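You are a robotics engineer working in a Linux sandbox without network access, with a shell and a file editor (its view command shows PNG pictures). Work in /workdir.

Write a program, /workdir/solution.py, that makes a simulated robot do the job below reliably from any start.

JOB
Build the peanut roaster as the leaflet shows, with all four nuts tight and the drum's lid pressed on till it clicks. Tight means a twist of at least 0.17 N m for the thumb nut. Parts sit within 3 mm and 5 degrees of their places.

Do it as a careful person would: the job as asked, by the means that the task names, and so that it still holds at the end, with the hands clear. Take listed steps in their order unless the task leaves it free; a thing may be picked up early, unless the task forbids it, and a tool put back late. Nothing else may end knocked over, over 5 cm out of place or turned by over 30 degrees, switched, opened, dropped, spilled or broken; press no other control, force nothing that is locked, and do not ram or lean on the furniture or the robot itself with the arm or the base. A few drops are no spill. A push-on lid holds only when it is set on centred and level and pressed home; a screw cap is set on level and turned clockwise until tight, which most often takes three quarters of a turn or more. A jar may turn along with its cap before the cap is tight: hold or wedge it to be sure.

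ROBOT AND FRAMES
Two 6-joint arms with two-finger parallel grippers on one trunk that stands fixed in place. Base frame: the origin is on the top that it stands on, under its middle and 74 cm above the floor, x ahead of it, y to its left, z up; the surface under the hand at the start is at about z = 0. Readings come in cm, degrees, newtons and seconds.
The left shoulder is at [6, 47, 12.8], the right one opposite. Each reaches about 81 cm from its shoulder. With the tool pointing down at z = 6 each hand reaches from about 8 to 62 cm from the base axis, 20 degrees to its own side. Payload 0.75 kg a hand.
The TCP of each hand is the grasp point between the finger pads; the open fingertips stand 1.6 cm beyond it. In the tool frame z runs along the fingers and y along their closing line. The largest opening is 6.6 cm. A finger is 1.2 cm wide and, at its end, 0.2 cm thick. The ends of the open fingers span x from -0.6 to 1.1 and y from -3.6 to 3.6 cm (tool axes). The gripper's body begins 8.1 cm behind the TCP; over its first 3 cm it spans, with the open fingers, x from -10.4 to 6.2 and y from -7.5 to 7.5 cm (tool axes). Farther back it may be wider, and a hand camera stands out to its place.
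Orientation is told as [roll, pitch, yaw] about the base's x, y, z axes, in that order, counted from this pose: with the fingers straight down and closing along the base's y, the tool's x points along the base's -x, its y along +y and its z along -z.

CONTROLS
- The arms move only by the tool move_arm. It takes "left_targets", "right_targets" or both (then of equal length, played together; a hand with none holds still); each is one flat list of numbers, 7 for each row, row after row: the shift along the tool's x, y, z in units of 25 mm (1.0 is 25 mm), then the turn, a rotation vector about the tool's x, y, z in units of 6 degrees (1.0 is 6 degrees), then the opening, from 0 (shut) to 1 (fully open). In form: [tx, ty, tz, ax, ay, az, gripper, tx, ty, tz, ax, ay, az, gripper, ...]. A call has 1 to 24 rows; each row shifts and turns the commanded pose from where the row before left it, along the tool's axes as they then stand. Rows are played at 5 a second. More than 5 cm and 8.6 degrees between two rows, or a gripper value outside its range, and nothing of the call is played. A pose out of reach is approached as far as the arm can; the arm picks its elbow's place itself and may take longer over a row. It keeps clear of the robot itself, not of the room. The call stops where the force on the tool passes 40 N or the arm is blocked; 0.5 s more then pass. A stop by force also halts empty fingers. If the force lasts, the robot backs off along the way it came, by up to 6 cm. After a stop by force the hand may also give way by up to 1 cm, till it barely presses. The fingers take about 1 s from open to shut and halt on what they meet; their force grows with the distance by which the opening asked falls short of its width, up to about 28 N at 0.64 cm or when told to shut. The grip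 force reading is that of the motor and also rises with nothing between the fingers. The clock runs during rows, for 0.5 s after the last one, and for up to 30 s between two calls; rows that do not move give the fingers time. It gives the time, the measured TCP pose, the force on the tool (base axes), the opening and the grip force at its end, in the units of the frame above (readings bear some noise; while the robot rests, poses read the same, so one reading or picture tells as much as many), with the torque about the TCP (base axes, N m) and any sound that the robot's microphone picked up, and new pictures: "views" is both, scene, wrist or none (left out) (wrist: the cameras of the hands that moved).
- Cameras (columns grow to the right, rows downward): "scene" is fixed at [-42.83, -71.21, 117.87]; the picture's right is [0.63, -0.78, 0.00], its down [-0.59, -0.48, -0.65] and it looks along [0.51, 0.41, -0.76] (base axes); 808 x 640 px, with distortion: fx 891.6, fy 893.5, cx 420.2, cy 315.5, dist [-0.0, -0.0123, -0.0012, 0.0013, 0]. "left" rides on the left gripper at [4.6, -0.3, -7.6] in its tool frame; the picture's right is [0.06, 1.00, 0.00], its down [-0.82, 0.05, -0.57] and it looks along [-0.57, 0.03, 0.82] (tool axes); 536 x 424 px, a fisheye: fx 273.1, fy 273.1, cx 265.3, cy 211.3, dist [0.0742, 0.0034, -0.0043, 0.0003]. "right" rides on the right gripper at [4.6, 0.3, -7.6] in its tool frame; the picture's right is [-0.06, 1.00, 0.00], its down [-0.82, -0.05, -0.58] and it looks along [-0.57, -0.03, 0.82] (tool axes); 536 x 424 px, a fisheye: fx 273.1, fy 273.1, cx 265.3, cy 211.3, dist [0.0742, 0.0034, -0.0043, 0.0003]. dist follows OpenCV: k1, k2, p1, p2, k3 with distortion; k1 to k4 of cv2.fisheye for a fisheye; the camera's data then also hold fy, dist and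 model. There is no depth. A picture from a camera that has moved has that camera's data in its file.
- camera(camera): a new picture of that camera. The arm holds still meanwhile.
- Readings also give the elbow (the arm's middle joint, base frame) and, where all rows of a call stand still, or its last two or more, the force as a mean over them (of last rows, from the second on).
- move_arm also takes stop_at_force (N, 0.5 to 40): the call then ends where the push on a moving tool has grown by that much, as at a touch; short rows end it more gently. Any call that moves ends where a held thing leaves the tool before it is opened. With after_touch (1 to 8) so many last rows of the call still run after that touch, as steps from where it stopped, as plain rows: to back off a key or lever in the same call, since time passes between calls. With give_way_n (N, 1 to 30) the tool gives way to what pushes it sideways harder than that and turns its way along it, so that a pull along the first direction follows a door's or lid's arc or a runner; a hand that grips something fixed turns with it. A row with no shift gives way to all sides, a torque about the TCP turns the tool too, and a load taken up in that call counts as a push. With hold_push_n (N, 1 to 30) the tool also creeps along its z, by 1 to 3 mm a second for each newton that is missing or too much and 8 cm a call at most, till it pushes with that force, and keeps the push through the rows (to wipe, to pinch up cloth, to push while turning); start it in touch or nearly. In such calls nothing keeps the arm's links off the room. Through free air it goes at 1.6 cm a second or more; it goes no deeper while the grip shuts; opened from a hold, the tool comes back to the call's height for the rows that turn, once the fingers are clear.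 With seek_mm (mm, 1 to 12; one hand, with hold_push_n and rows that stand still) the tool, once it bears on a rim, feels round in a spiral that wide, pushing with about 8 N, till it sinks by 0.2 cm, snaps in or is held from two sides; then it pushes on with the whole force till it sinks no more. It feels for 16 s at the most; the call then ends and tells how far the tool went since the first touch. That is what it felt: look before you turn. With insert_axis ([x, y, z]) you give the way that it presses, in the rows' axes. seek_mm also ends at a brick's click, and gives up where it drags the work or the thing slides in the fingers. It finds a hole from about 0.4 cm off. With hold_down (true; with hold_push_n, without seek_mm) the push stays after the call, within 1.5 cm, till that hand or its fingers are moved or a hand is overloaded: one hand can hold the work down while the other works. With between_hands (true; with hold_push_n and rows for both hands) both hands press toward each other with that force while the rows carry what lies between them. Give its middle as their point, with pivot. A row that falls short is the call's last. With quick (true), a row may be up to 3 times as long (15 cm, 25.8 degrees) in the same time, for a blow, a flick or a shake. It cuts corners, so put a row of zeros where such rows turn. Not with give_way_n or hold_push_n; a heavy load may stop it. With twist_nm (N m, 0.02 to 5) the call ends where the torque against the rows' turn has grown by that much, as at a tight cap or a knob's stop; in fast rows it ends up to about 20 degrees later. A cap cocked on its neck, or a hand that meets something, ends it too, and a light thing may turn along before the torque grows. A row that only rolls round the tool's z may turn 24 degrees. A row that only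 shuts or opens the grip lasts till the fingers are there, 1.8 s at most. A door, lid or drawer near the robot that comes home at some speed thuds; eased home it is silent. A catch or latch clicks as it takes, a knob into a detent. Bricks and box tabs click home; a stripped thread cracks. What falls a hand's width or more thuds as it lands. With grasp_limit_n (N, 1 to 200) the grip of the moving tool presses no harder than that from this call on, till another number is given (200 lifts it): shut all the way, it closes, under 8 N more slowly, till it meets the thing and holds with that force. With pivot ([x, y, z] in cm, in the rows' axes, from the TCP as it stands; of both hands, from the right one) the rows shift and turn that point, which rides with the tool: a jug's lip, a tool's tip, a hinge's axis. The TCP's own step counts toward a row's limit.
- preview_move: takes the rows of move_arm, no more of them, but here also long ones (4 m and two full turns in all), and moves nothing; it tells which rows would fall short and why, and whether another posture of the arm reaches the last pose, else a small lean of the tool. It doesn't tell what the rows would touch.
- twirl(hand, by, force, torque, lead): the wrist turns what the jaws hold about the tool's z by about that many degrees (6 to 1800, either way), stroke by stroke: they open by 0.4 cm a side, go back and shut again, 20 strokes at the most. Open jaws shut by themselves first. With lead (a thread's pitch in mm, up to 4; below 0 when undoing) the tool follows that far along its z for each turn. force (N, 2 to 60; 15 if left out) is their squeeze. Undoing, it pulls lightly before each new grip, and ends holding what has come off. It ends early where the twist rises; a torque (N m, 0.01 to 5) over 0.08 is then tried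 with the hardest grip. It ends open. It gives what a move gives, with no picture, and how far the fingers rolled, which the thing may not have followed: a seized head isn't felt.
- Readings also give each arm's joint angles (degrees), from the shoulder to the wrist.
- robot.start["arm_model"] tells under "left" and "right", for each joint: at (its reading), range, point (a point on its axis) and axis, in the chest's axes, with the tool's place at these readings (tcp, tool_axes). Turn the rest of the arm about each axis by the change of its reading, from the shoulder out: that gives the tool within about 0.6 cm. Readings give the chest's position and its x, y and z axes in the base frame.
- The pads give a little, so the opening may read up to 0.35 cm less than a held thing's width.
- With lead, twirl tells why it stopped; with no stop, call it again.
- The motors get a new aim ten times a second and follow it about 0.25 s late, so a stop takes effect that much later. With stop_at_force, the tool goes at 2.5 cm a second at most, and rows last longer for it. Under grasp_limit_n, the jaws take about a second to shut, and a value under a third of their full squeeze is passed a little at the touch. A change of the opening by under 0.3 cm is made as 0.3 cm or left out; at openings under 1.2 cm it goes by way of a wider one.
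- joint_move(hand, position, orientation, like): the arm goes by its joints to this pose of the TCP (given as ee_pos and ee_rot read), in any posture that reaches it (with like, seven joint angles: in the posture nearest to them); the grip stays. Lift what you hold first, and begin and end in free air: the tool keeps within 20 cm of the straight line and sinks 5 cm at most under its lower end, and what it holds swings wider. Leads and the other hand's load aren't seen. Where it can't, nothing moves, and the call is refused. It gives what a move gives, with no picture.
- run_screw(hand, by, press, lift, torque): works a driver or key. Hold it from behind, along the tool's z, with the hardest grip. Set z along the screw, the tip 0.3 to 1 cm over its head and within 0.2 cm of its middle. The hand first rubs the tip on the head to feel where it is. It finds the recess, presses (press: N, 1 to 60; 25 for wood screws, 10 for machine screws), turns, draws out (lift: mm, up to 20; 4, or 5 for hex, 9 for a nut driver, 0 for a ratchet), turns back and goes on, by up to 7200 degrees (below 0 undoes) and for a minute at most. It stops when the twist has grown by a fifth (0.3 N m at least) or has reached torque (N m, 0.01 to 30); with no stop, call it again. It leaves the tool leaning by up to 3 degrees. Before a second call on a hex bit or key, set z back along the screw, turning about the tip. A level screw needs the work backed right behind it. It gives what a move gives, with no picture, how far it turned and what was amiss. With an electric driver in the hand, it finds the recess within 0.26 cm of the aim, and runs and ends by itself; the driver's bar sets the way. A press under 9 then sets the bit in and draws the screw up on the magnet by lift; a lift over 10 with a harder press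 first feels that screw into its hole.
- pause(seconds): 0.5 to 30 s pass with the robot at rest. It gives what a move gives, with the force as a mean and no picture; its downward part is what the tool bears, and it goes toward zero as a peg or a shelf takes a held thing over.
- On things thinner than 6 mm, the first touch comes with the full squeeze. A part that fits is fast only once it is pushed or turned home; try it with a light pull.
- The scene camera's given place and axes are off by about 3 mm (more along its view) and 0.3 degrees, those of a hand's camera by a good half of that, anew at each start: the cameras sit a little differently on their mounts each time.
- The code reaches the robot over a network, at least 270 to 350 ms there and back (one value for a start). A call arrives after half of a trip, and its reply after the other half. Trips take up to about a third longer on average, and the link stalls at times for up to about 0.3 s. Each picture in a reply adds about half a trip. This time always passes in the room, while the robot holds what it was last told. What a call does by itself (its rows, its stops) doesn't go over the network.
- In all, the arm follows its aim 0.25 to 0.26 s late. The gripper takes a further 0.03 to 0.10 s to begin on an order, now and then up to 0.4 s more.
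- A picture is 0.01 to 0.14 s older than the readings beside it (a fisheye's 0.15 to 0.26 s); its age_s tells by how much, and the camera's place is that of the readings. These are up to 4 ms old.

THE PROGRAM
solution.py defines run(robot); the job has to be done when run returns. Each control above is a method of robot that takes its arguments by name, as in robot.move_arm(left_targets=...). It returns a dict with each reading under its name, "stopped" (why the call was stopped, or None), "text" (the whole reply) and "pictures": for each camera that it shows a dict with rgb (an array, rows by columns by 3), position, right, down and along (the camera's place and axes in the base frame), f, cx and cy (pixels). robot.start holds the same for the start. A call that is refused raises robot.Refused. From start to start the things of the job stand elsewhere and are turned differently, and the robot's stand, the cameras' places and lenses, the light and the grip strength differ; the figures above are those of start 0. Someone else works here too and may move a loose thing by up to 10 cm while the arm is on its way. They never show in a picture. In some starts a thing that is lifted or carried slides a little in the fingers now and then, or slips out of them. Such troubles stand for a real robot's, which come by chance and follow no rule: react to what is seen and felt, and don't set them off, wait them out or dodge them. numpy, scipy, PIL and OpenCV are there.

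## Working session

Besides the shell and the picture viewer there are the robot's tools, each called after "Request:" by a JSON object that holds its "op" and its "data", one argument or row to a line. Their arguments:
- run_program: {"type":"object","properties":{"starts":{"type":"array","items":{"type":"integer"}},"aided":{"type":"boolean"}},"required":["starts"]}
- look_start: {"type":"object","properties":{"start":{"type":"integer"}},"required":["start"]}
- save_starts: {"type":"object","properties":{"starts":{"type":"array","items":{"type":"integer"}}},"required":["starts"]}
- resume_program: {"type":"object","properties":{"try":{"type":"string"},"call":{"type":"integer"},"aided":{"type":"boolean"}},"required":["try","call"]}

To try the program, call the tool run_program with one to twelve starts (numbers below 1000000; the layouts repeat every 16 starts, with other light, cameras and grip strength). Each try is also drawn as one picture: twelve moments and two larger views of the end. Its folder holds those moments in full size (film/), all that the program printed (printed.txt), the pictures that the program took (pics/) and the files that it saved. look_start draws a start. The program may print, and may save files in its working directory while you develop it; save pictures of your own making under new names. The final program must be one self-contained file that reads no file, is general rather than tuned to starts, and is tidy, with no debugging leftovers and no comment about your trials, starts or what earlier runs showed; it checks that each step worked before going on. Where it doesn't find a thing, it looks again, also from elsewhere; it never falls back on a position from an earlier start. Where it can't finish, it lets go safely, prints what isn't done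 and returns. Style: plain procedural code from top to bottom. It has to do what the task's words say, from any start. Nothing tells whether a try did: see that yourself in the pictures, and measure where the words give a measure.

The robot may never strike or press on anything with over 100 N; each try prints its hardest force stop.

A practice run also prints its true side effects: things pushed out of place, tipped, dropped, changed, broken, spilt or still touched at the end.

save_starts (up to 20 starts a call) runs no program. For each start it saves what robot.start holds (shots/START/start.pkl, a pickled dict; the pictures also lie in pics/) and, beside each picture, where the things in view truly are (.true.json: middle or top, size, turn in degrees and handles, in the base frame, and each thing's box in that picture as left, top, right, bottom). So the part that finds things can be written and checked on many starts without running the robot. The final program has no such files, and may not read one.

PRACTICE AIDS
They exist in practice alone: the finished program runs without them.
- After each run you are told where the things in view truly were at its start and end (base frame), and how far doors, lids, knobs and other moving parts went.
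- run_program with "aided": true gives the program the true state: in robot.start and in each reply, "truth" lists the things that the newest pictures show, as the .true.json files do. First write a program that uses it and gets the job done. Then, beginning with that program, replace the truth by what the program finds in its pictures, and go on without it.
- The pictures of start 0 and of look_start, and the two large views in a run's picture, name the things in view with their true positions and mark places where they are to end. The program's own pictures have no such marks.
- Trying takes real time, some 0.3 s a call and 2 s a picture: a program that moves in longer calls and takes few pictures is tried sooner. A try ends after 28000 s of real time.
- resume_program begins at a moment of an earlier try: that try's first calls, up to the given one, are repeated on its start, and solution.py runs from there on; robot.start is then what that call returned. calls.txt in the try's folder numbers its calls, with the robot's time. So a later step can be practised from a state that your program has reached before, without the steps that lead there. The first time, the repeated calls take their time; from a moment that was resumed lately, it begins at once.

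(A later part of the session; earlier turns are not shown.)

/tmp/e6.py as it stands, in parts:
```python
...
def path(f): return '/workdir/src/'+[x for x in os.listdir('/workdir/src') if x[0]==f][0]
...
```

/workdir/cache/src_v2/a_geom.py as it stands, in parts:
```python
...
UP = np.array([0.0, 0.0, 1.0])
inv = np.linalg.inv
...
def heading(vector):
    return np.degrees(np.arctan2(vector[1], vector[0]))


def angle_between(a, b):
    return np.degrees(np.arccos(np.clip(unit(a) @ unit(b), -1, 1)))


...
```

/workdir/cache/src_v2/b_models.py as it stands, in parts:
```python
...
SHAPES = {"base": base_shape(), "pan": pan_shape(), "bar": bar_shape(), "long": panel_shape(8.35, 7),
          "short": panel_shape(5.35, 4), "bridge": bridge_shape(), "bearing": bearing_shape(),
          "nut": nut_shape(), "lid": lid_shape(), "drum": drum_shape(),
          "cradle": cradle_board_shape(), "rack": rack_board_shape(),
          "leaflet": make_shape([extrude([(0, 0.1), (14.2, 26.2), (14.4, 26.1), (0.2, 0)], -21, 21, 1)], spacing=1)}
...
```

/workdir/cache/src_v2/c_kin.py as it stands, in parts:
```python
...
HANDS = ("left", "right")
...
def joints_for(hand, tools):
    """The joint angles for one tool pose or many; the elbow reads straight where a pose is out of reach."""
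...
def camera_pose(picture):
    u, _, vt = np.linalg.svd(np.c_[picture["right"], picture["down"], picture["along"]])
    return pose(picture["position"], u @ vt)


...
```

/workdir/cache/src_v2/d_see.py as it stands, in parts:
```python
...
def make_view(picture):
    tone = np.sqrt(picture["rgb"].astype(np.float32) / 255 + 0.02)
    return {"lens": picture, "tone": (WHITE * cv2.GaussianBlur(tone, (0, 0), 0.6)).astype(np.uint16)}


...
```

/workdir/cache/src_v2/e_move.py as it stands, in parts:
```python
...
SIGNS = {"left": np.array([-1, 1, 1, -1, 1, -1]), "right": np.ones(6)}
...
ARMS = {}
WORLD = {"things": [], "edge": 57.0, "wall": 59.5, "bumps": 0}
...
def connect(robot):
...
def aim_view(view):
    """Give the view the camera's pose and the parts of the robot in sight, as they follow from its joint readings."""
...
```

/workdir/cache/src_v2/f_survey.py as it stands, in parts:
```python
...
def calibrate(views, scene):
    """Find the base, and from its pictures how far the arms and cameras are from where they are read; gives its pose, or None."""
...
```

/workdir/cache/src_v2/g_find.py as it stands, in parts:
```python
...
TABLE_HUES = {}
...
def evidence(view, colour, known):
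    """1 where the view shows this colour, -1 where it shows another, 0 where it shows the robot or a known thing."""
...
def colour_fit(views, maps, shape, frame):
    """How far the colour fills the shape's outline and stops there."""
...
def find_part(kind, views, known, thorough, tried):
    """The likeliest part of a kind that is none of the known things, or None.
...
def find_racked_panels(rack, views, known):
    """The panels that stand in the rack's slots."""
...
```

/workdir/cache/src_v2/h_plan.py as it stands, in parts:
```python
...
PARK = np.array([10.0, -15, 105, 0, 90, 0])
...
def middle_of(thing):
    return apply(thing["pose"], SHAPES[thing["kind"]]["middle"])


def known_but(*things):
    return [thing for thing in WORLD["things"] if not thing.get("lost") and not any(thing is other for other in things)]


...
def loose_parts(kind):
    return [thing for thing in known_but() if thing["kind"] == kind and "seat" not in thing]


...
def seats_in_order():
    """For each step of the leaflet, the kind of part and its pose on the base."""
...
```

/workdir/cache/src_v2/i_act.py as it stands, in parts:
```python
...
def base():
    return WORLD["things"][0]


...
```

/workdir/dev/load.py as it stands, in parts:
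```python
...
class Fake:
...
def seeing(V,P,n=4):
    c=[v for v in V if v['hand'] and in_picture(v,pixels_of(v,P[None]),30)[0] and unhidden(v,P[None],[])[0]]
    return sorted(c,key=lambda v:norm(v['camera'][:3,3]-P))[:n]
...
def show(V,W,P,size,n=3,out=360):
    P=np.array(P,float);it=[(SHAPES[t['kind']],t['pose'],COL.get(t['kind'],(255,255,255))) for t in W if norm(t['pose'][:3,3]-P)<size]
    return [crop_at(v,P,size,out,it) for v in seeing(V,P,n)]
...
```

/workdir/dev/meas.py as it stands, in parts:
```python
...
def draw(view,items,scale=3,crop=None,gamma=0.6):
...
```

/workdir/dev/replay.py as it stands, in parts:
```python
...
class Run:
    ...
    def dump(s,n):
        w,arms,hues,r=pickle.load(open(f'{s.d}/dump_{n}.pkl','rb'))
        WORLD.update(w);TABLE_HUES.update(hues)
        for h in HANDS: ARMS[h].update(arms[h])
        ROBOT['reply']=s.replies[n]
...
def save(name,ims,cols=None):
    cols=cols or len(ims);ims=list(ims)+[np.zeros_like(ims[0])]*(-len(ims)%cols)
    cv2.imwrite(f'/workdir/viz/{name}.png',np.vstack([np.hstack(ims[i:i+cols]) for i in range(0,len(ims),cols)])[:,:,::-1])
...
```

```bash
cd /workdir && cat > dev/picrun.py <<'EOF'
"""views of a final-build run, rebuilt from its saved pictures alone"""
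exec(open('/workdir/dev/replay.py').read())
import json
class Pics:
    def __init__(s,name):
        s.name=name;s.P={}
        for f in sorted(glob.glob(f'/workdir/runs/{name}/pics/*.json'),key=lambda f:int(os.path.basename(f).split('_')[0])):
            n,c=os.path.basename(f)[:-5].split('_')
            if '.' not in c: s.P[int(n),c]=dict(json.load(open(f)),file=f[:-4]+'png')
        first=pickle.load(open('/workdir/shots/%s/start.pkl'%name.split('start')[1],'rb'));connect(Fake(first))
    def pic(s,n):
        (c,p),=[(c,p) for (k,c),p in s.P.items() if k==n]
        return c,dict(p,rgb=cv2.imread(p['file'])[:,:,::-1].copy())
    def view(s,n,width=6.6,other=None):
        c,p=s.pic(n);post={}
        for h in HANDS:
            k=min((k for k,cc in s.P if cc==h),key=lambda k:abs(k-n) if k<=n+1 else 999+k)
            post[h]=(joints_for(h,camera_pose(s.P[k,h])@inv(ARMS[h]['told mount'])),width)
            if other is not None and h!=c: post[h]=(other*SIGNS[h],6.6)
        hand=None if c=='scene' else c
        return aim_view(dict(make_view(p),hand=hand,postures=post,n=n,camera=None if hand else WORLD.get('scene',camera_pose(p))))
    def list(s,a,b): print('; '.join('%d%s %s'%(n,c[0],np.round(p['position']).astype(int).tolist() if c!='scene' else '') for (n,c),p in s.P.items() if a<=n<=b))
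    def survey(s,fresh=False):
        f=f'/tmp/sv_{s.name}.pkl';last=min(n for n,c in s.P if c=='scene' and n)
        s.views=[s.view(n) for n,c in s.P if 0<n<last];scene=s.view(last,other=PARK)
        if os.path.exists(f) and not fresh:
            w,arms,hues=pickle.load(open(f,'rb'));WORLD.update(w);TABLE_HUES.update(hues)
            for h in HANDS: ARMS[h].update(arms[h])
            s.views=[aim_view(v) for v in s.views]+[s.view(last,other=PARK)]
            return
        global find_base
        frame=calibrate(s.views,scene);s.views.append(scene)
        find_base=lambda:(s.views,frame)
        survey()
        pickle.dump((WORLD,{h:{k:ARMS[h][k] for k in('mount','errors')} for h in HANDS},TABLE_HUES),open(f,'wb'))
def things():
    for t in WORLD['things']: print(t['kind'],middle_of(t).round(1),'%.0f'%heading(t['pose'][:3,0]),'tilt %.0f'%angle_between(t['pose'][:3,2],UP),'%.2f %.2f'%(t.get('merit',0),t.get('score',0)),t.get('lost',''))
EOF
echo ok
```

```text
ok
```

Request:
{"op": "save_starts", "data": {
  "starts": [78,81,82,74]
}}

```text
shots/78: start.pkl, pics/000_scene.true.json, pics/000_right.true.json, pics/000_left.true.json
shots/81: start.pkl, pics/000_scene.true.json, pics/000_right.true.json, pics/000_left.true.json
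shots/82: start.pkl, pics/000_scene.true.json, pics/000_right.true.json, pics/000_left.true.json
shots/74: start.pkl, pics/000_scene.true.json, pics/000_right.true.json, pics/000_left.true.json
```

```bash
cd /workdir && cat > /tmp/a78.py <<'EOF'
exec(open('/workdir/dev/picrun.py').read())
P=Pics('032_start78');P.survey();things();P.list(205,420)
V=P.views
save('a78',show(V,known_but(),[43,-26,3],22,6,400),3)
EOF
python /tmp/a78.py; grep -n "RACK_SLOTS" src/b_models.py
```

```text
base [34.   1.3  4.1] -98 tilt 0 0.00 0.00 
leaflet [61.1  2.7 13.2] -1 tilt 0 0.76 0.60 
rack [ 36.3 -29.7   1.2] 0 tilt 0 0.58 0.36 
cradle [34.7 30.5  4.3] -3 tilt 0 0.62 0.41 
long [ 42.4 -17.7   3.8] 0 tilt 1 0.64 0.45 
long [ 42.7 -21.8   3.7] 0 tilt 7 0.53 0.41 
short [ 43.4 -29.    3.8] -0 tilt 0 0.60 0.47 
drum [45.2 29.8  7.7] -94 tilt 0 0.61 0.37 
pan [34.3 37.4  2. ] 87 tilt 0 0.82 0.50 
short [0.  0.  2.6] 0 tilt 0 0.00 0.00 anywhere
bridge [ 57.4 -33.    3.1] 93 tilt 1 0.79 0.47 
bridge [ 42.9 -53.7   3.3] 165 tilt 1 0.82 0.51 
lid [18.2  4.4  1.3] 0 tilt 1 0.72 0.51 
bearing [33.4 20.6  2.4] -3 tilt 1 0.70 0.41 
bearing [49.5  3.4  1.5] 5 tilt 3 0.66 0.48 
nut [21.  47.8  0.7] -5 tilt 2 0.78 0.52 
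nut [33.  15.8  1.7] 0 tilt 1 0.77 0.48 
nut [28.7 49.6  0.6] -5 tilt 3 0.75 0.51 
nut [18.9 -4.2  0.7] -5 tilt 1 0.72 0.59 
bar [ 46.1 -34.5   2.1] 163 tilt 5 0.80 0.52 
bar [ 27.4 -37.7   2. ] 9 tilt 2 0.84 0.60 
bar [ 27.1 -22.3   2. ] 0 tilt 1 0.81 0.55 
bar [ 21.9 -13.8   1.1] 166 tilt 1 0.77 0.51 
205r [36, 5, 19]; 208r [33, -18, 19]; 211r [33, -18, 12]; 222r [39, -9, 20]; 223l [26, 12, 22]; 229r [38, -9, 17]; 230l [26, 12, 22]; 234r [38, -9, 16]; 235l [26, 12, 22]; 244l [26, 12, 22]; 245r [39, -10, 18]; 247r [37, -21, 19]; 250r [37, -21, 12]; 261r [28, -5, 20]; 262l [12, 16, 17]; 268r [27, -4, 17]; 269l [12, 16, 17]; 270s ; 274r [28, -4, 17]; 275l [12, 16, 17]; 282l [12, 16, 17]; 283r [28, -4, 18]; 286r [38, -30, 20]; 289r [37, -31, 14]; 299r [21, -1, 27]; 300s ; 302r [19, 0, 30]; 303s ; 305l [18, 7, 30]; 308l [18, 4, 24]; 311l [18, 4, 24]; 317l [34, 10, 21]; 318r [20, -2, 35]; 321l [34, 10, 20]; 322r [20, -2, 35]; 330l [35, 11, 17]; 331r [20, -2, 35]; 336l [35, 11, 16]; 337r [20, -2, 35]; 344l [34, 10, 19]; 345r [20, -2, 35]; 347l [25, 48, 35]; 349l [32, 49, 32]; 351l [52, 51, 28]; 353l [42, 39, 34]; 356l [26, 27, 31]; 358l [44, 11, 33]; 361l [28, 18, 30]; 363l [12, 7, 32]; 365l [42, 19, 30]; 367l [44, 20, 28]; 369l [21, 10, 40]; 373r [25, -48, 35]; 375r [32, -49, 32]; 377r [52, -52, 28]; 379r [42, -39, 34]; 381r [26, -28, 31]; 383r [44, -11, 33]; 385r [28, -18, 30]; 387r [12, -7, 32]; 390r [42, -19, 30]; 392r [44, -20, 28]; 394r [21, -11, 40]; 396s ; 398l [25, 48, 35]; 400l [32, 49, 32]; 402l [52, 51, 28]; 404l [42, 39, 34]; 407l [26, 27, 31]; 409l [44, 11, 33]; 411l [28, 17, 30]; 413l [12, 7, 31]; 415l [42, 19, 30]; 417l [44, 20, 28]; 419l [21, 10, 40]
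8:RACK_SLOTS = (("long", 6, 12.1), ("long", 6, 8.3), ("short", 7, 4.5), ("short", 7, 0.7))
80:    jaws += [(x + end * {"long": 6.1, "short": 3.3}[kind], y, 0.2, 2.2) for kind, x, y in RACK_SLOTS for end in (-1, 1)]
```

View /workdir/viz/a78.png

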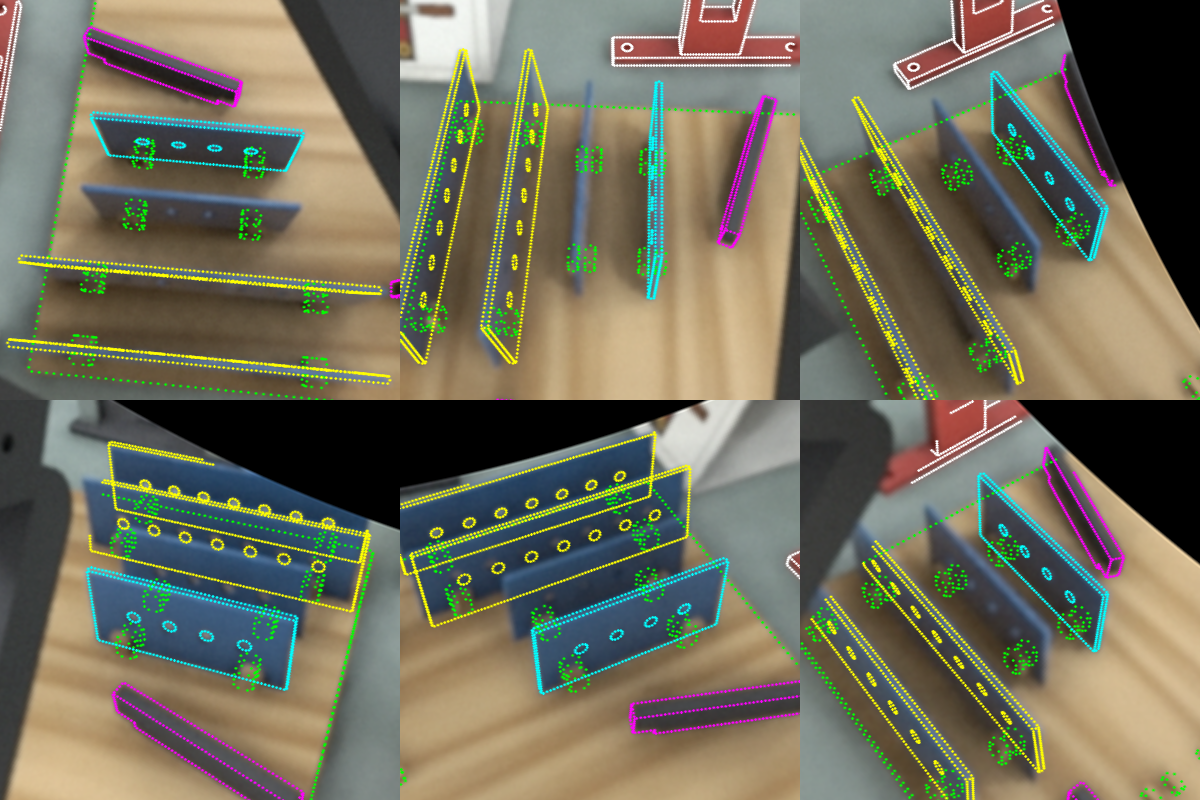

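```bash
cd /workdir && cat src/d_see.py; grep -n "FOUND\|SURE\|is_sure\|\"score\"\] [<>]\|merit > " src/*.py | cut -c1-170
```

```text
# ---------------------------------------------------------------- fitting shapes to pictures
# A view holds a picture, its lens, the camera's pose and the shapes of the robot in front of it.

BORDER = 100
WHITE = np.float32(60000)


def make_view(picture):
    tone = np.sqrt(picture["rgb"].astype(np.float32) / 255 + 0.02)
    return {"lens": picture, "tone": (WHITE * cv2.GaussianBlur(tone, (0, 0), 0.6)).astype(np.uint16)}


def pixels_of(view, points):
    return project(view["lens"], apply(inv(view["camera"]), points))


def in_picture(view, pixels, border=4):
    height, width = view["tone"].shape[:2]
    return np.all((pixels > border) & (pixels < [width - 1 - border, height - 1 - border]), axis=-1)


def unhidden(view, points, blockers, margin=0.04):
    """Which points neither the robot nor the blockers, pairs of shape and pose, hide."""
    free = np.ones(len(points), bool)
    for (shape, frame), grow in [(item, 0.08) for item in view["robot"]] + [(item, margin) for item in blockers]:
        local, eye = apply(inv(frame), points), apply(inv(frame), view["camera"][:3, 3])
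        rays = local - eye
        nearest = eye + rays * np.clip(rays @ (shape["middle"] - eye) / np.sum(rays * rays, axis=1), 0, 1)[:, None]
        near = np.nonzero(free & (norm(nearest - shape["middle"], axis=1) < shape["radius"] + grow))[0]
        if len(near):
            free[near] = ~hidden_by(shape, local[near], eye, grow)
    return free


def visible_edges(view, shape, frame, blockers=(), most=3000):
    """The numbers of the shape's edge samples that show in the view, thinned to about so many at most."""
    eye = apply(inv(frame), view["camera"][:3, 3])
    sight = eye - shape["points"]
    one, two = np.sum(shape["one"] * sight, axis=1) > 0, np.sum(shape["two"] * sight, axis=1) > 0
    seen = np.nonzero(np.where(shape["smooth"], one != two, one | two))[0]
    seen = seen[in_picture(view, pixels_of(view, apply(frame, shape["points"][seen])))]
    seen = seen[::max(1, len(seen) // most)]
    seen = seen[unhidden(view, apply(frame, shape["points"][seen]), blockers)]
    return seen[~hidden_by(shape, shape["points"][seen], eye, -0.012)]


def edge_lines(view, shape, frame, seen):
    """Pixels, normals and lengths in the picture of edge samples."""
    pixels = pixels_of(view, apply(frame, shape["points"][seen]))
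    course = (pixels_of(view, apply(frame, shape["points"][seen] + 0.01 * shape["along"][seen])) - pixels) / 0.01
    return pixels, unit(course)[:, ::-1] * [-1, 1], norm(course, axis=1) * shape["length"][seen]


def match_edges(view, pixels, normals, spread):
    """How far along each normal the likeliest edge of the picture lies, and how sure that is."""
    steps = np.arange(-np.ceil(2.5 * spread) - 1, np.ceil(2.5 * spread) + 1.1, 0.5)
    profile = 0
    for aside in (-1, 0, 1):
        where = (pixels + aside * normals[:, ::-1] * [-1, 1])[:, None] + steps[None, :, None] * normals[:, None]
        profile = profile + cv2.remap(view["tone"], where.astype(np.float32), None, cv2.INTER_CUBIC, borderMode=cv2.BORDER_REPLICATE) / 3
    slope = norm(profile[:, 2:] - profile[:, :-2], axis=2) / WHITE
    before, here, after = slope[:, :-2], slope[:, 1:-1], slope[:, 2:]
    peak = (here > before) & (here >= after) & (here > 0.01)
    offsets = steps[2:-2] + 0.25 * peak * (before - after) / np.minimum(before - 2 * here + after, -1e-9)
    merit = peak * here ** 1.5 / (here ** 1.5 + 0.05 ** 1.5) * np.exp(-0.5 * (offsets / spread) ** 2)
    best = np.arange(len(pixels)), merit.argmax(axis=1)
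    return offsets[best], merit[best]


def fit_shape(views, shape, frame, doubt, blockers=(), spreads=(4, 3, 2, 1.5, 1, 1), prior=None, axes=np.eye(3)):
    """Move the shape till its edges lie on those of the views.

    doubt says how far it may be from the prior pose, in cm and degrees along and about the axes.
    Gives the pose, how well its edges were found, the length of edge in view and the information on the pose.
    """
    prior = frame if prior is None else prior
    axes = np.kron(np.eye(2), axes.T @ prior[:3, :3])
    firmness = axes.T @ np.diag(1 / np.array(doubt, float) ** 2) @ axes
    nudges = [step_pose(row) for row in np.diag([0.001] * 3 + [0.01] * 3)]
    for turn, spread in enumerate(spreads):
        slopes, misses, merits, lengths = [np.zeros((0, 6))], [[]], [[]], [[]]
        if turn % 2 == 0:
            shown = [visible_edges(view, shape, frame, blockers) for view in views]
        for view, seen in zip(views, shown):
            if len(seen):
                pixels, normals, length = edge_lines(view, shape, frame, seen)
                offsets, merit = match_edges(view, pixels, normals, spread)
                moved = pixels_of(view, np.array([apply(frame @ nudge, shape["points"][seen]) for nudge in nudges]))
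                slopes.append(np.sum((moved - pixels) * normals, axis=2).T / ([0.001] * 3 + [0.01] * 3))
                misses.append(offsets), merits.append(merit), lengths.append(np.minimum(length, 6))
        slopes, misses, merits, lengths = (np.concatenate(rows) for rows in (slopes, misses, merits, lengths))
        step, off = np.zeros(6), pose_step(inv(prior) @ frame)
        for _ in range(5):
            weights = merits * lengths / (1 + (2 * (misses - slopes @ step) / spread) ** 2) / (4 * spread)
            information = (slopes.T * weights) @ slopes
            step = np.linalg.solve(information + firmness, (slopes.T * weights) @ misses - firmness @ off)
        frame = frame @ step_pose(step)
    return {"pose": frame, "score": merits @ lengths / (lengths.sum() + 20), "length": lengths.sum(), "information": information}


def silhouette(view, shape, frame):
    """The shape's outline filled in, as a mask of the view."""
    mask = np.zeros(view["tone"].shape[:2], np.uint8)
    pixels = np.round(pixels_of(view, apply(frame, shape["corners"])) * 8).clip(-3e4, 3e4).astype(np.int32)
    for solid in np.split(pixels, shape["splits"]):
        cv2.fillConvexPoly(mask, cv2.convexHull(solid), 1, shift=3)
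    return mask


def grown(mask, pixels):
    return cv2.dilate(mask, np.ones((2 * pixels + 1, 2 * pixels + 1), np.uint8))


def edge_maps(view):
    """For eight directions, how much of an edge across that direction each pixel shows, with a blank border."""
    if "maps" not in view:
        tone = cv2.GaussianBlur(view["tone"] / WHITE, (0, 0), 0.8)
        dx, dy = cv2.Sobel(tone, -1, 1, 0) / 4, cv2.Sobel(tone, -1, 0, 1) / 4
        slopes = [norm(np.float32(np.cos(angle)) * dx + np.float32(np.sin(angle)) * dy, axis=2) for angle in np.arange(8) * np.pi / 8]
        view["maps"] = np.zeros((8, *np.add(dx.shape[:2], 2 * BORDER)), np.uint8)
        for way in range(8):
            edge = np.maximum(slopes[way] - 1.5 * slopes[way - 4], 0)
            view["maps"][way, BORDER:-BORDER, BORDER:-BORDER] = cv2.GaussianBlur(255 * edge / (edge + 0.04), (0, 0), 1.2)
    return view["maps"]


def slide_merits(view, shape, frame, reach, colour=None, blockers=()):
    """How well the shape fits when slid across the picture by up to reach pixels, and how much of it shows.

    colour is a map of the picture, from -1 where it has not the shape's colour to 1 where it has.
    """
    seen = visible_edges(view, shape, frame, blockers, most=200)
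    if len(seen) < 5:
        return np.zeros((2 * reach + 1, 2 * reach + 1), np.float32), 1e-6
    pixels, normals, lengths = edge_lines(view, shape, frame, seen)
    ways = np.round(np.arctan2(normals[:, 1], normals[:, 0]) / np.pi * 8).astype(int) % 8
    x, y = np.round(pixels).astype(int).T + BORDER - reach
    windows = np.lib.stride_tricks.sliding_window_view(edge_maps(view), (2 * reach + 1, 2 * reach + 1), axis=(1, 2))
    merits = np.einsum("i,ijk", (lengths / lengths.sum() / 255).astype(np.float32), windows[ways, y, x])
    if colour is not None:
        inside = silhouette(view, shape, frame)
        left, top, width, height = np.add(cv2.boundingRect(inside), [BORDER - 4, BORDER - 4, 8, 8])
        inside = np.pad(inside, BORDER)[top:top + height, left:left + width]
        ring = grown(inside, 4) - grown(inside, 1)
        stencil = (inside / max(inside.sum(), 1) - 0.5 * ring / max(ring.sum(), 1)).astype(np.float32)
        centre = left + width / 2 - 0.5 - BORDER, top + height / 2 - 0.5 - BORDER
        around = cv2.getRectSubPix(colour, (width + 2 * reach, height + 2 * reach), centre)
        merits += 0.1 * cv2.matchTemplate(around, stencil, cv2.TM_CCORR)
    return merits, lengths.mean() * len(seen)


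def slide_shape(view, shape, frame, reach, colour=None):
    """Slide the shape across one picture to where it fits best; gives the merit and the pose."""
    merits, _ = slide_merits(view, shape, frame, reach, colour)
    down, right = np.unravel_index(merits.argmax(), merits.shape)
    start, end = rays_of(view["lens"], pixels_of(view, apply(frame, shape["middle"])) + [[0, 0], [right - reach, down - reach]])
    swing = view["camera"] @ spin(*np.degrees(np.cross(start, end))) @ inv(view["camera"])
    return merits.max(), swing @ frame


def slide_jointly(views, maps, shape, frame, reach, rises, blockers=()):
    """Shift the shape by up to reach cm along the table, and by one of the rises, to where it fits all views best."""
    steps = np.arange(-reach, reach + 0.01, max(0.12, reach / 40))
    shifts = np.stack(np.meshgrid(steps, steps, rises, indexing="ij"), axis=-1).reshape(len(steps), -1, 3)
    total, weights = 0, 0
    for view, colour in zip(views, maps):
        centre, *nudged = pixels_of(view, apply(frame, shape["middle"]) + np.vstack([np.zeros(3), np.eye(3) * 0.1]))
        slides = shifts @ ((nudged - centre) * 10)
        span = int(min(np.abs(slides).max() + 1, BORDER))
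        merits, length = slide_merits(view, shape, frame, span, colour, blockers)
        total = total + length ** 0.5 * cv2.remap(merits, (slides + span).astype(np.float32), None, cv2.INTER_LINEAR)
        weights += length ** 0.5
    return total.max() / weights, shift(*shifts[np.unravel_index(total.argmax(), total.shape)]) @ frame
src/g_find.py:30:FOUND, SURE = 0.58, 0.78
src/g_find.py:216:    best = {"merit": FOUND - 0.08 * (kind == "drum")}
src/g_find.py:226:        if is_sure(best, kind):
src/g_find.py:231:def is_sure(fit, kind):
src/g_find.py:232:    return fit["merit"] > SURE - 0.15 * (kind == "drum")
src/g_find.py:278:    return [panel for panel in panels if panel["merit"] > FOUND - 0.08]
src/i_act.py:144:    if merit > 0.5:
src/i_act.py:146:    return merit > 0.5
src/i_act.py:405:    found = [fit for fit in found if fit["merit"] > FOUND and is_apart(fit, known)]
src/i_act.py:407:        if not thorough or not any(is_sure(fit, kind) for fit in found):
src/i_act.py:419:        if found and is_sure(found, kind) and norm(middle_of(found) - centre) < 12:
src/i_act.py:429:    if not found or not is_sure(found, kind) or len(part.get("misses", [])) % 4 == 3:
src/i_act.py:433:        if other and (not found or is_sure(other, kind) or other["merit"] > found["merit"] + 0.04):
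src/i_act.py:435:    note("FOUND", kind, *((found["merit"], found["pose"][:3, 3], "tilt", angle_between(found["pose"][:3, 2], UP), truth_miss(found)) if found else ("noth
src/i_act.py:521:    if fit["score"] < 0.45:
src/i_act.py:524:        fit = wide if wide["score"] > fit["score"] + 0.04 else fit
src/i_act.py:552:    fit = slid if slid["score"] > steady["score"] + (0.1 if edge_on else 0.03) else steady
src/i_act.py:553:    others = [fit_from([start], start) for start in swung(range(-96, 97, 6), 1.3)] if doubtful and fit["score"] < 0.42 else []
src/k_build.py:106:    if fit["score"] < 0.25:
src/k_build.py:233:    if fit["score"] < 0.3:
src/k_build.py:327:    if fit["score"] < (0.35 if kind in PANELS else 0.3) or norm(miss[:3]) > farthest or norm(miss[3:]) > most_turned:
```

```bash
cd /workdir && cat > /tmp/b78.py <<'EOF'
exec(open('/workdir/dev/picrun.py').read())
P=Pics('032_start78');P.survey()
T=WORLD['things']
_j=judge
def judge(kind,frame,views,maps,known,*a):
    f=_j(kind,frame,views,maps,known,*a);print('   judge',kind,middle_of(f).round(1),'tilt %.0f merit %.2f score %.2f col %.2f'%(angle_between(f['pose'][:3,2],UP),f['merit'],f['score'],colour_fit(views,maps,SHAPES[kind],f['pose'])),[v['n'] for v in views]);return f
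find_racked_panels(T[2],P.views,T[:4])
for kind,seat in seats_in_order()[:8]:
    p=loose_parts(kind)[0];p.update(pose=base()['pose']@seat,seat=seat)
V=[P.view(n,other=PARK) for n,c in P.P if 347<=n<=396]
for th in (False,True):
    print(th,(find_part('short',V,known_but(),th,{}) or {}).get('merit'))
vs=seeing(V,np.array([42,-25,3.]),4)
save('b78',[draw(v,[],1) for v in vs]+[np.dstack([(127+127*evidence(v,'blue',known_but())).astype(np.uint8)]*3) for v in vs],4)
EOF
python /tmp/b78.py
```

```text
   judge long [ 42.4 -17.7   3.8] tilt 1 merit 0.63 score 0.45 col 0.61 [23, 42, 39, 31, 35, 3]
   judge long [ 42.6 -21.6   3.6] tilt 3 merit 0.52 score 0.42 col 0.31 [39, 31, 23, 47, 42, 3]
   judge short [ 43.4 -25.2   3.8] tilt 1 merit 0.51 score 0.45 col 0.22 [39, 23, 31, 8, 12, 47]
   judge short [ 43.4 -29.    3.8] tilt 0 merit 0.60 score 0.47 col 0.44 [39, 23, 8, 12, 3, 47]
   judge long [ 42.4 -17.7   3.8] tilt 1 merit 0.64 score 0.45 col 0.63 [23, 42, 39, 31, 35, 3]
   judge long [ 42.7 -21.8   3.7] tilt 7 merit 0.53 score 0.41 col 0.41 [39, 31, 23, 47, 3, 42]
   judge short [ 43.3 -25.1   3.8] tilt 1 merit 0.50 score 0.45 col 0.17 [39, 23, 31, 8, 12, 47]
   judge short [ 43.4 -29.    3.8] tilt 0 merit 0.60 score 0.47 col 0.45 [39, 23, 8, 12, 3, 47]
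   judge short [ 14.4 -62.7   0.1] tilt 90 merit 0.25 score 0.30 col -0.16 [373, 379, 375, 367, 377]
   judge short [ 14.4 -62.7   0.1] tilt 90 merit 0.25 score 0.30 col -0.16 [373, 379, 375, 367, 377]
   judge short [ 14.3 -63.3   2.4] tilt 7 merit 0.20 score 0.31 col -0.14 [373, 379, 375, 367, 377]
   judge short [ 14.3 -63.1   2.9] tilt 8 merit 0.26 score 0.31 col -0.15 [373, 375, 379, 367]
   judge short [ 14.4 -62.8  -0.1] tilt 87 merit 0.19 score 0.30 col -0.20 [373, 375, 379, 367]
   judge short [ 14.4 -62.8  -0.1] tilt 93 merit 0.18 score 0.30 col -0.20 [373, 375, 379, 367]
   judge short [  9.4 -61.2   2.7] tilt 1 merit 0.31 score 0.30 col 0.06 [373, 379, 367, 375]
   judge short [  9.3 -64.2   0.1] tilt 86 merit 0.23 score 0.27 col -0.13 [373, 379, 367, 375]
   judge short [  9.3 -64.2   0.1] tilt 93 merit 0.23 score 0.27 col -0.13 [373, 379, 367, 375]
   judge short [ 17.3 -65.1  -0.1] tilt 96 merit 0.17 score 0.27 col -0.05 [373, 379, 367]
   judge short [ 17.3 -65.   -0.1] tilt 85 merit 0.18 score 0.27 col -0.05 [373, 379, 367]
   judge short [ 17.4 -64.9   0.2] tilt 85 merit 0.21 score 0.26 col -0.06 [373, 379, 367]
   judge short [ 42.5 -25.5   3.5] tilt 2 merit 0.54 score 0.41 col 0.42 [390, 381, 385, 375, 394, 369]
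   judge short [ 42.5 -25.5   3.5] tilt 2 merit 0.53 score 0.41 col 0.41 [390, 381, 385, 375, 394, 369]
   judge short [ 42.6 -25.3   3.6] tilt 4 merit 0.44 score 0.34 col 0.33 [390, 381, 385, 375, 394, 369]
   judge short [ 42.5 -25.5   3.5] tilt 2 merit 0.55 score 0.40 col 0.52 [390, 381, 375, 385, 377, 394]
   judge short [ 42.5 -25.5   3.7] tilt 2 merit 0.55 score 0.39 col 0.52 [390, 381, 375, 385, 377, 394]
   judge short [ 42.5 -25.3   3.6] tilt 3 merit 0.44 score 0.32 col 0.41 [390, 381, 375, 385, 377, 394]
   judge short [  5.1 -64.8   2.2] tilt 4 merit 0.31 score 0.41 col -0.24 [373, 367]
   judge short [  9.4 -62.9   2.3] tilt 1 merit 0.31 score 0.31 col -0.02 [373, 367]
   judge short [  9.6 -64.7   1.8] tilt 6 merit 0.10 score 0.32 col -0.10 [373, 367]
   judge short [  6.1 -65.8   4.2] tilt 6 merit 0.40 score 0.38 col 0.05 [373, 367]
   judge short [  9.4 -61.2   2.7] tilt 1 merit 0.36 score 0.34 col 0.09 [373, 367]
   judge short [  9.5 -56.2   2.1] tilt 2 merit 0.02 score 0.15 col -0.23 [373, 367]
   judge short [ 11.8 -67.4   2.1] tilt 4 merit 0.16 score 0.28 col -0.21 [373, 379, 375, 367]
   judge short [ 13.2 -64.2   3. ] tilt 5 merit 0.26 score 0.30 col -0.12 [373, 379, 375, 367]
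   judge short [ 10.8 -66.    3.6] tilt 7 merit 0.29 score 0.31 col -0.06 [373, 379, 375, 367]
   judge short [ 10.2 -59.9   3.2] tilt 6 merit 0.35 score 0.33 col 0.08 [373, 367, 379]
   judge short [  9.5 -61.3   2.7] tilt 2 merit 0.35 score 0.33 col 0.07 [373, 367, 379]
   judge short [ 10.3 -59.4   3.3] tilt 7 merit 0.29 score 0.30 col -0.02 [373, 367, 379]
False None
   judge short [ 13.6 -65.9   4. ] tilt 20 merit 0.35 score 0.40 col -0.15 [373, 379, 367]
   judge short [ 20.7 -70.    3.4] tilt 75 merit 0.18 score 0.28 col -0.34 [373, 379, 367]
   judge short [ 20.8 -70.4   3.3] tilt 75 merit 0.18 score 0.29 col -0.35 [373, 379, 367]
   judge short [ 13.3 -64.1   3. ] tilt 6 merit 0.29 score 0.31 col -0.05 [373, 379, 367]
   judge short [ 14.1 -65.5   4. ] tilt 17 merit 0.37 score 0.40 col -0.11 [373, 379, 367]
   judge short [ 20.4 -71.    3.2] tilt 76 merit 0.19 score 0.29 col -0.35 [373, 379, 367]
   judge short [ 20.4 -71.1   2.9] tilt 74 merit 0.19 score 0.29 col -0.35 [373, 379, 367]
   judge short [ 11.9 -65.1   1.2] tilt 21 merit -0.25 score 0.33 col -0.16 [373, 379, 367]
   judge short [ 14.4 -62.7   0.1] tilt 90 merit 0.25 score 0.30 col -0.16 [373, 379, 375, 367, 377]
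   judge short [ 14.4 -62.7   0.1] tilt 90 merit 0.25 score 0.30 col -0.16 [373, 379, 375, 367, 377]
   judge short [ 13.2 -62.6   0.8] tilt 76 merit 0.34 score 0.34 col -0.01 [373, 379, 375, 367, 377]
   judge short [ 14.4 -63.3   2.3] tilt 45 merit 0.35 score 0.36 col -0.03 [373, 379, 375, 367, 377]
   judge short [ 13.2 -62.6   0.7] tilt 101 merit 0.34 score 0.35 col -0.02 [373, 379, 375, 367, 377]
   judge short [ 13.2 -62.6   0.7] tilt 78 merit 0.34 score 0.35 col -0.02 [373, 379, 375, 367, 377]
   judge short [ 13.2 -62.7   0.4] tilt 79 merit 0.29 score 0.33 col -0.01 [373, 379, 375, 367, 377]
   judge short [ 14.3 -63.8   1.2] tilt 48 merit 0.26 score 0.35 col 0.02 [373, 379, 375, 367, 377]
   judge short [ 14.9 -62.5   4.8] tilt 2 merit 0.23 score 0.28 col -0.17 [373, 375, 379, 367]
   judge short [ 18.5 -62.4   6. ] tilt 67 merit 0.21 score 0.25 col -0.13 [373, 375, 379, 367]
   judge short [ 15.2 -62.4   3.6] tilt 45 merit 0.34 score 0.33 col 0.02 [373, 375, 379, 367]
   judge short [ 15.1 -62.9   4.1] tilt 19 merit 0.28 score 0.30 col -0.07 [373, 375, 379, 367]
   judge short [ 13.5 -64.3   4.1] tilt 15 merit 0.23 score 0.29 col -0.20 [373, 375, 379, 367]
   judge short [ 18.5 -62.5   6.4] tilt 63 merit 0.23 score 0.27 col -0.13 [373, 375, 379, 367]
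   judge short [ 15.  -62.4   3.2] tilt 65 merit 0.34 score 0.34 col 0.01 [373, 375, 379, 367]
   judge short [ 15.1 -62.8   4.2] tilt 19 merit 0.28 score 0.30 col -0.07 [373, 375, 379, 367]
   judge short [  9.6 -60.9   3. ] tilt 40 merit 0.31 score 0.31 col 0.02 [373, 379, 367, 375]
   judge short [  9.1 -61.7   2.8] tilt 17 merit 0.36 score 0.31 col 0.17 [373, 379, 367, 375]
   judge short [  9.9 -60.7   2.6] tilt 13 merit 0.32 score 0.33 col -0.04 [373, 379, 367, 375]
   judge short [  9.9 -60.5   2.4] tilt 19 merit 0.27 score 0.30 col -0.12 [373, 379, 367, 375]
   judge short [  9.6 -61.7   2.1] tilt 37 merit 0.26 score 0.33 col 0.04 [373, 379, 367, 375]
   judge short [  9.1 -61.7   2.8] tilt 17 merit 0.36 score 0.31 col 0.17 [373, 379, 367, 375]
   judge short [  9.8 -60.4   2.2] tilt 25 merit 0.24 score 0.31 col -0.18 [373, 379, 367, 375]
   judge short [  9.7 -61.9   1.9] tilt 46 merit 0.19 score 0.33 col 0.08 [373, 379, 367, 375]
True None
```

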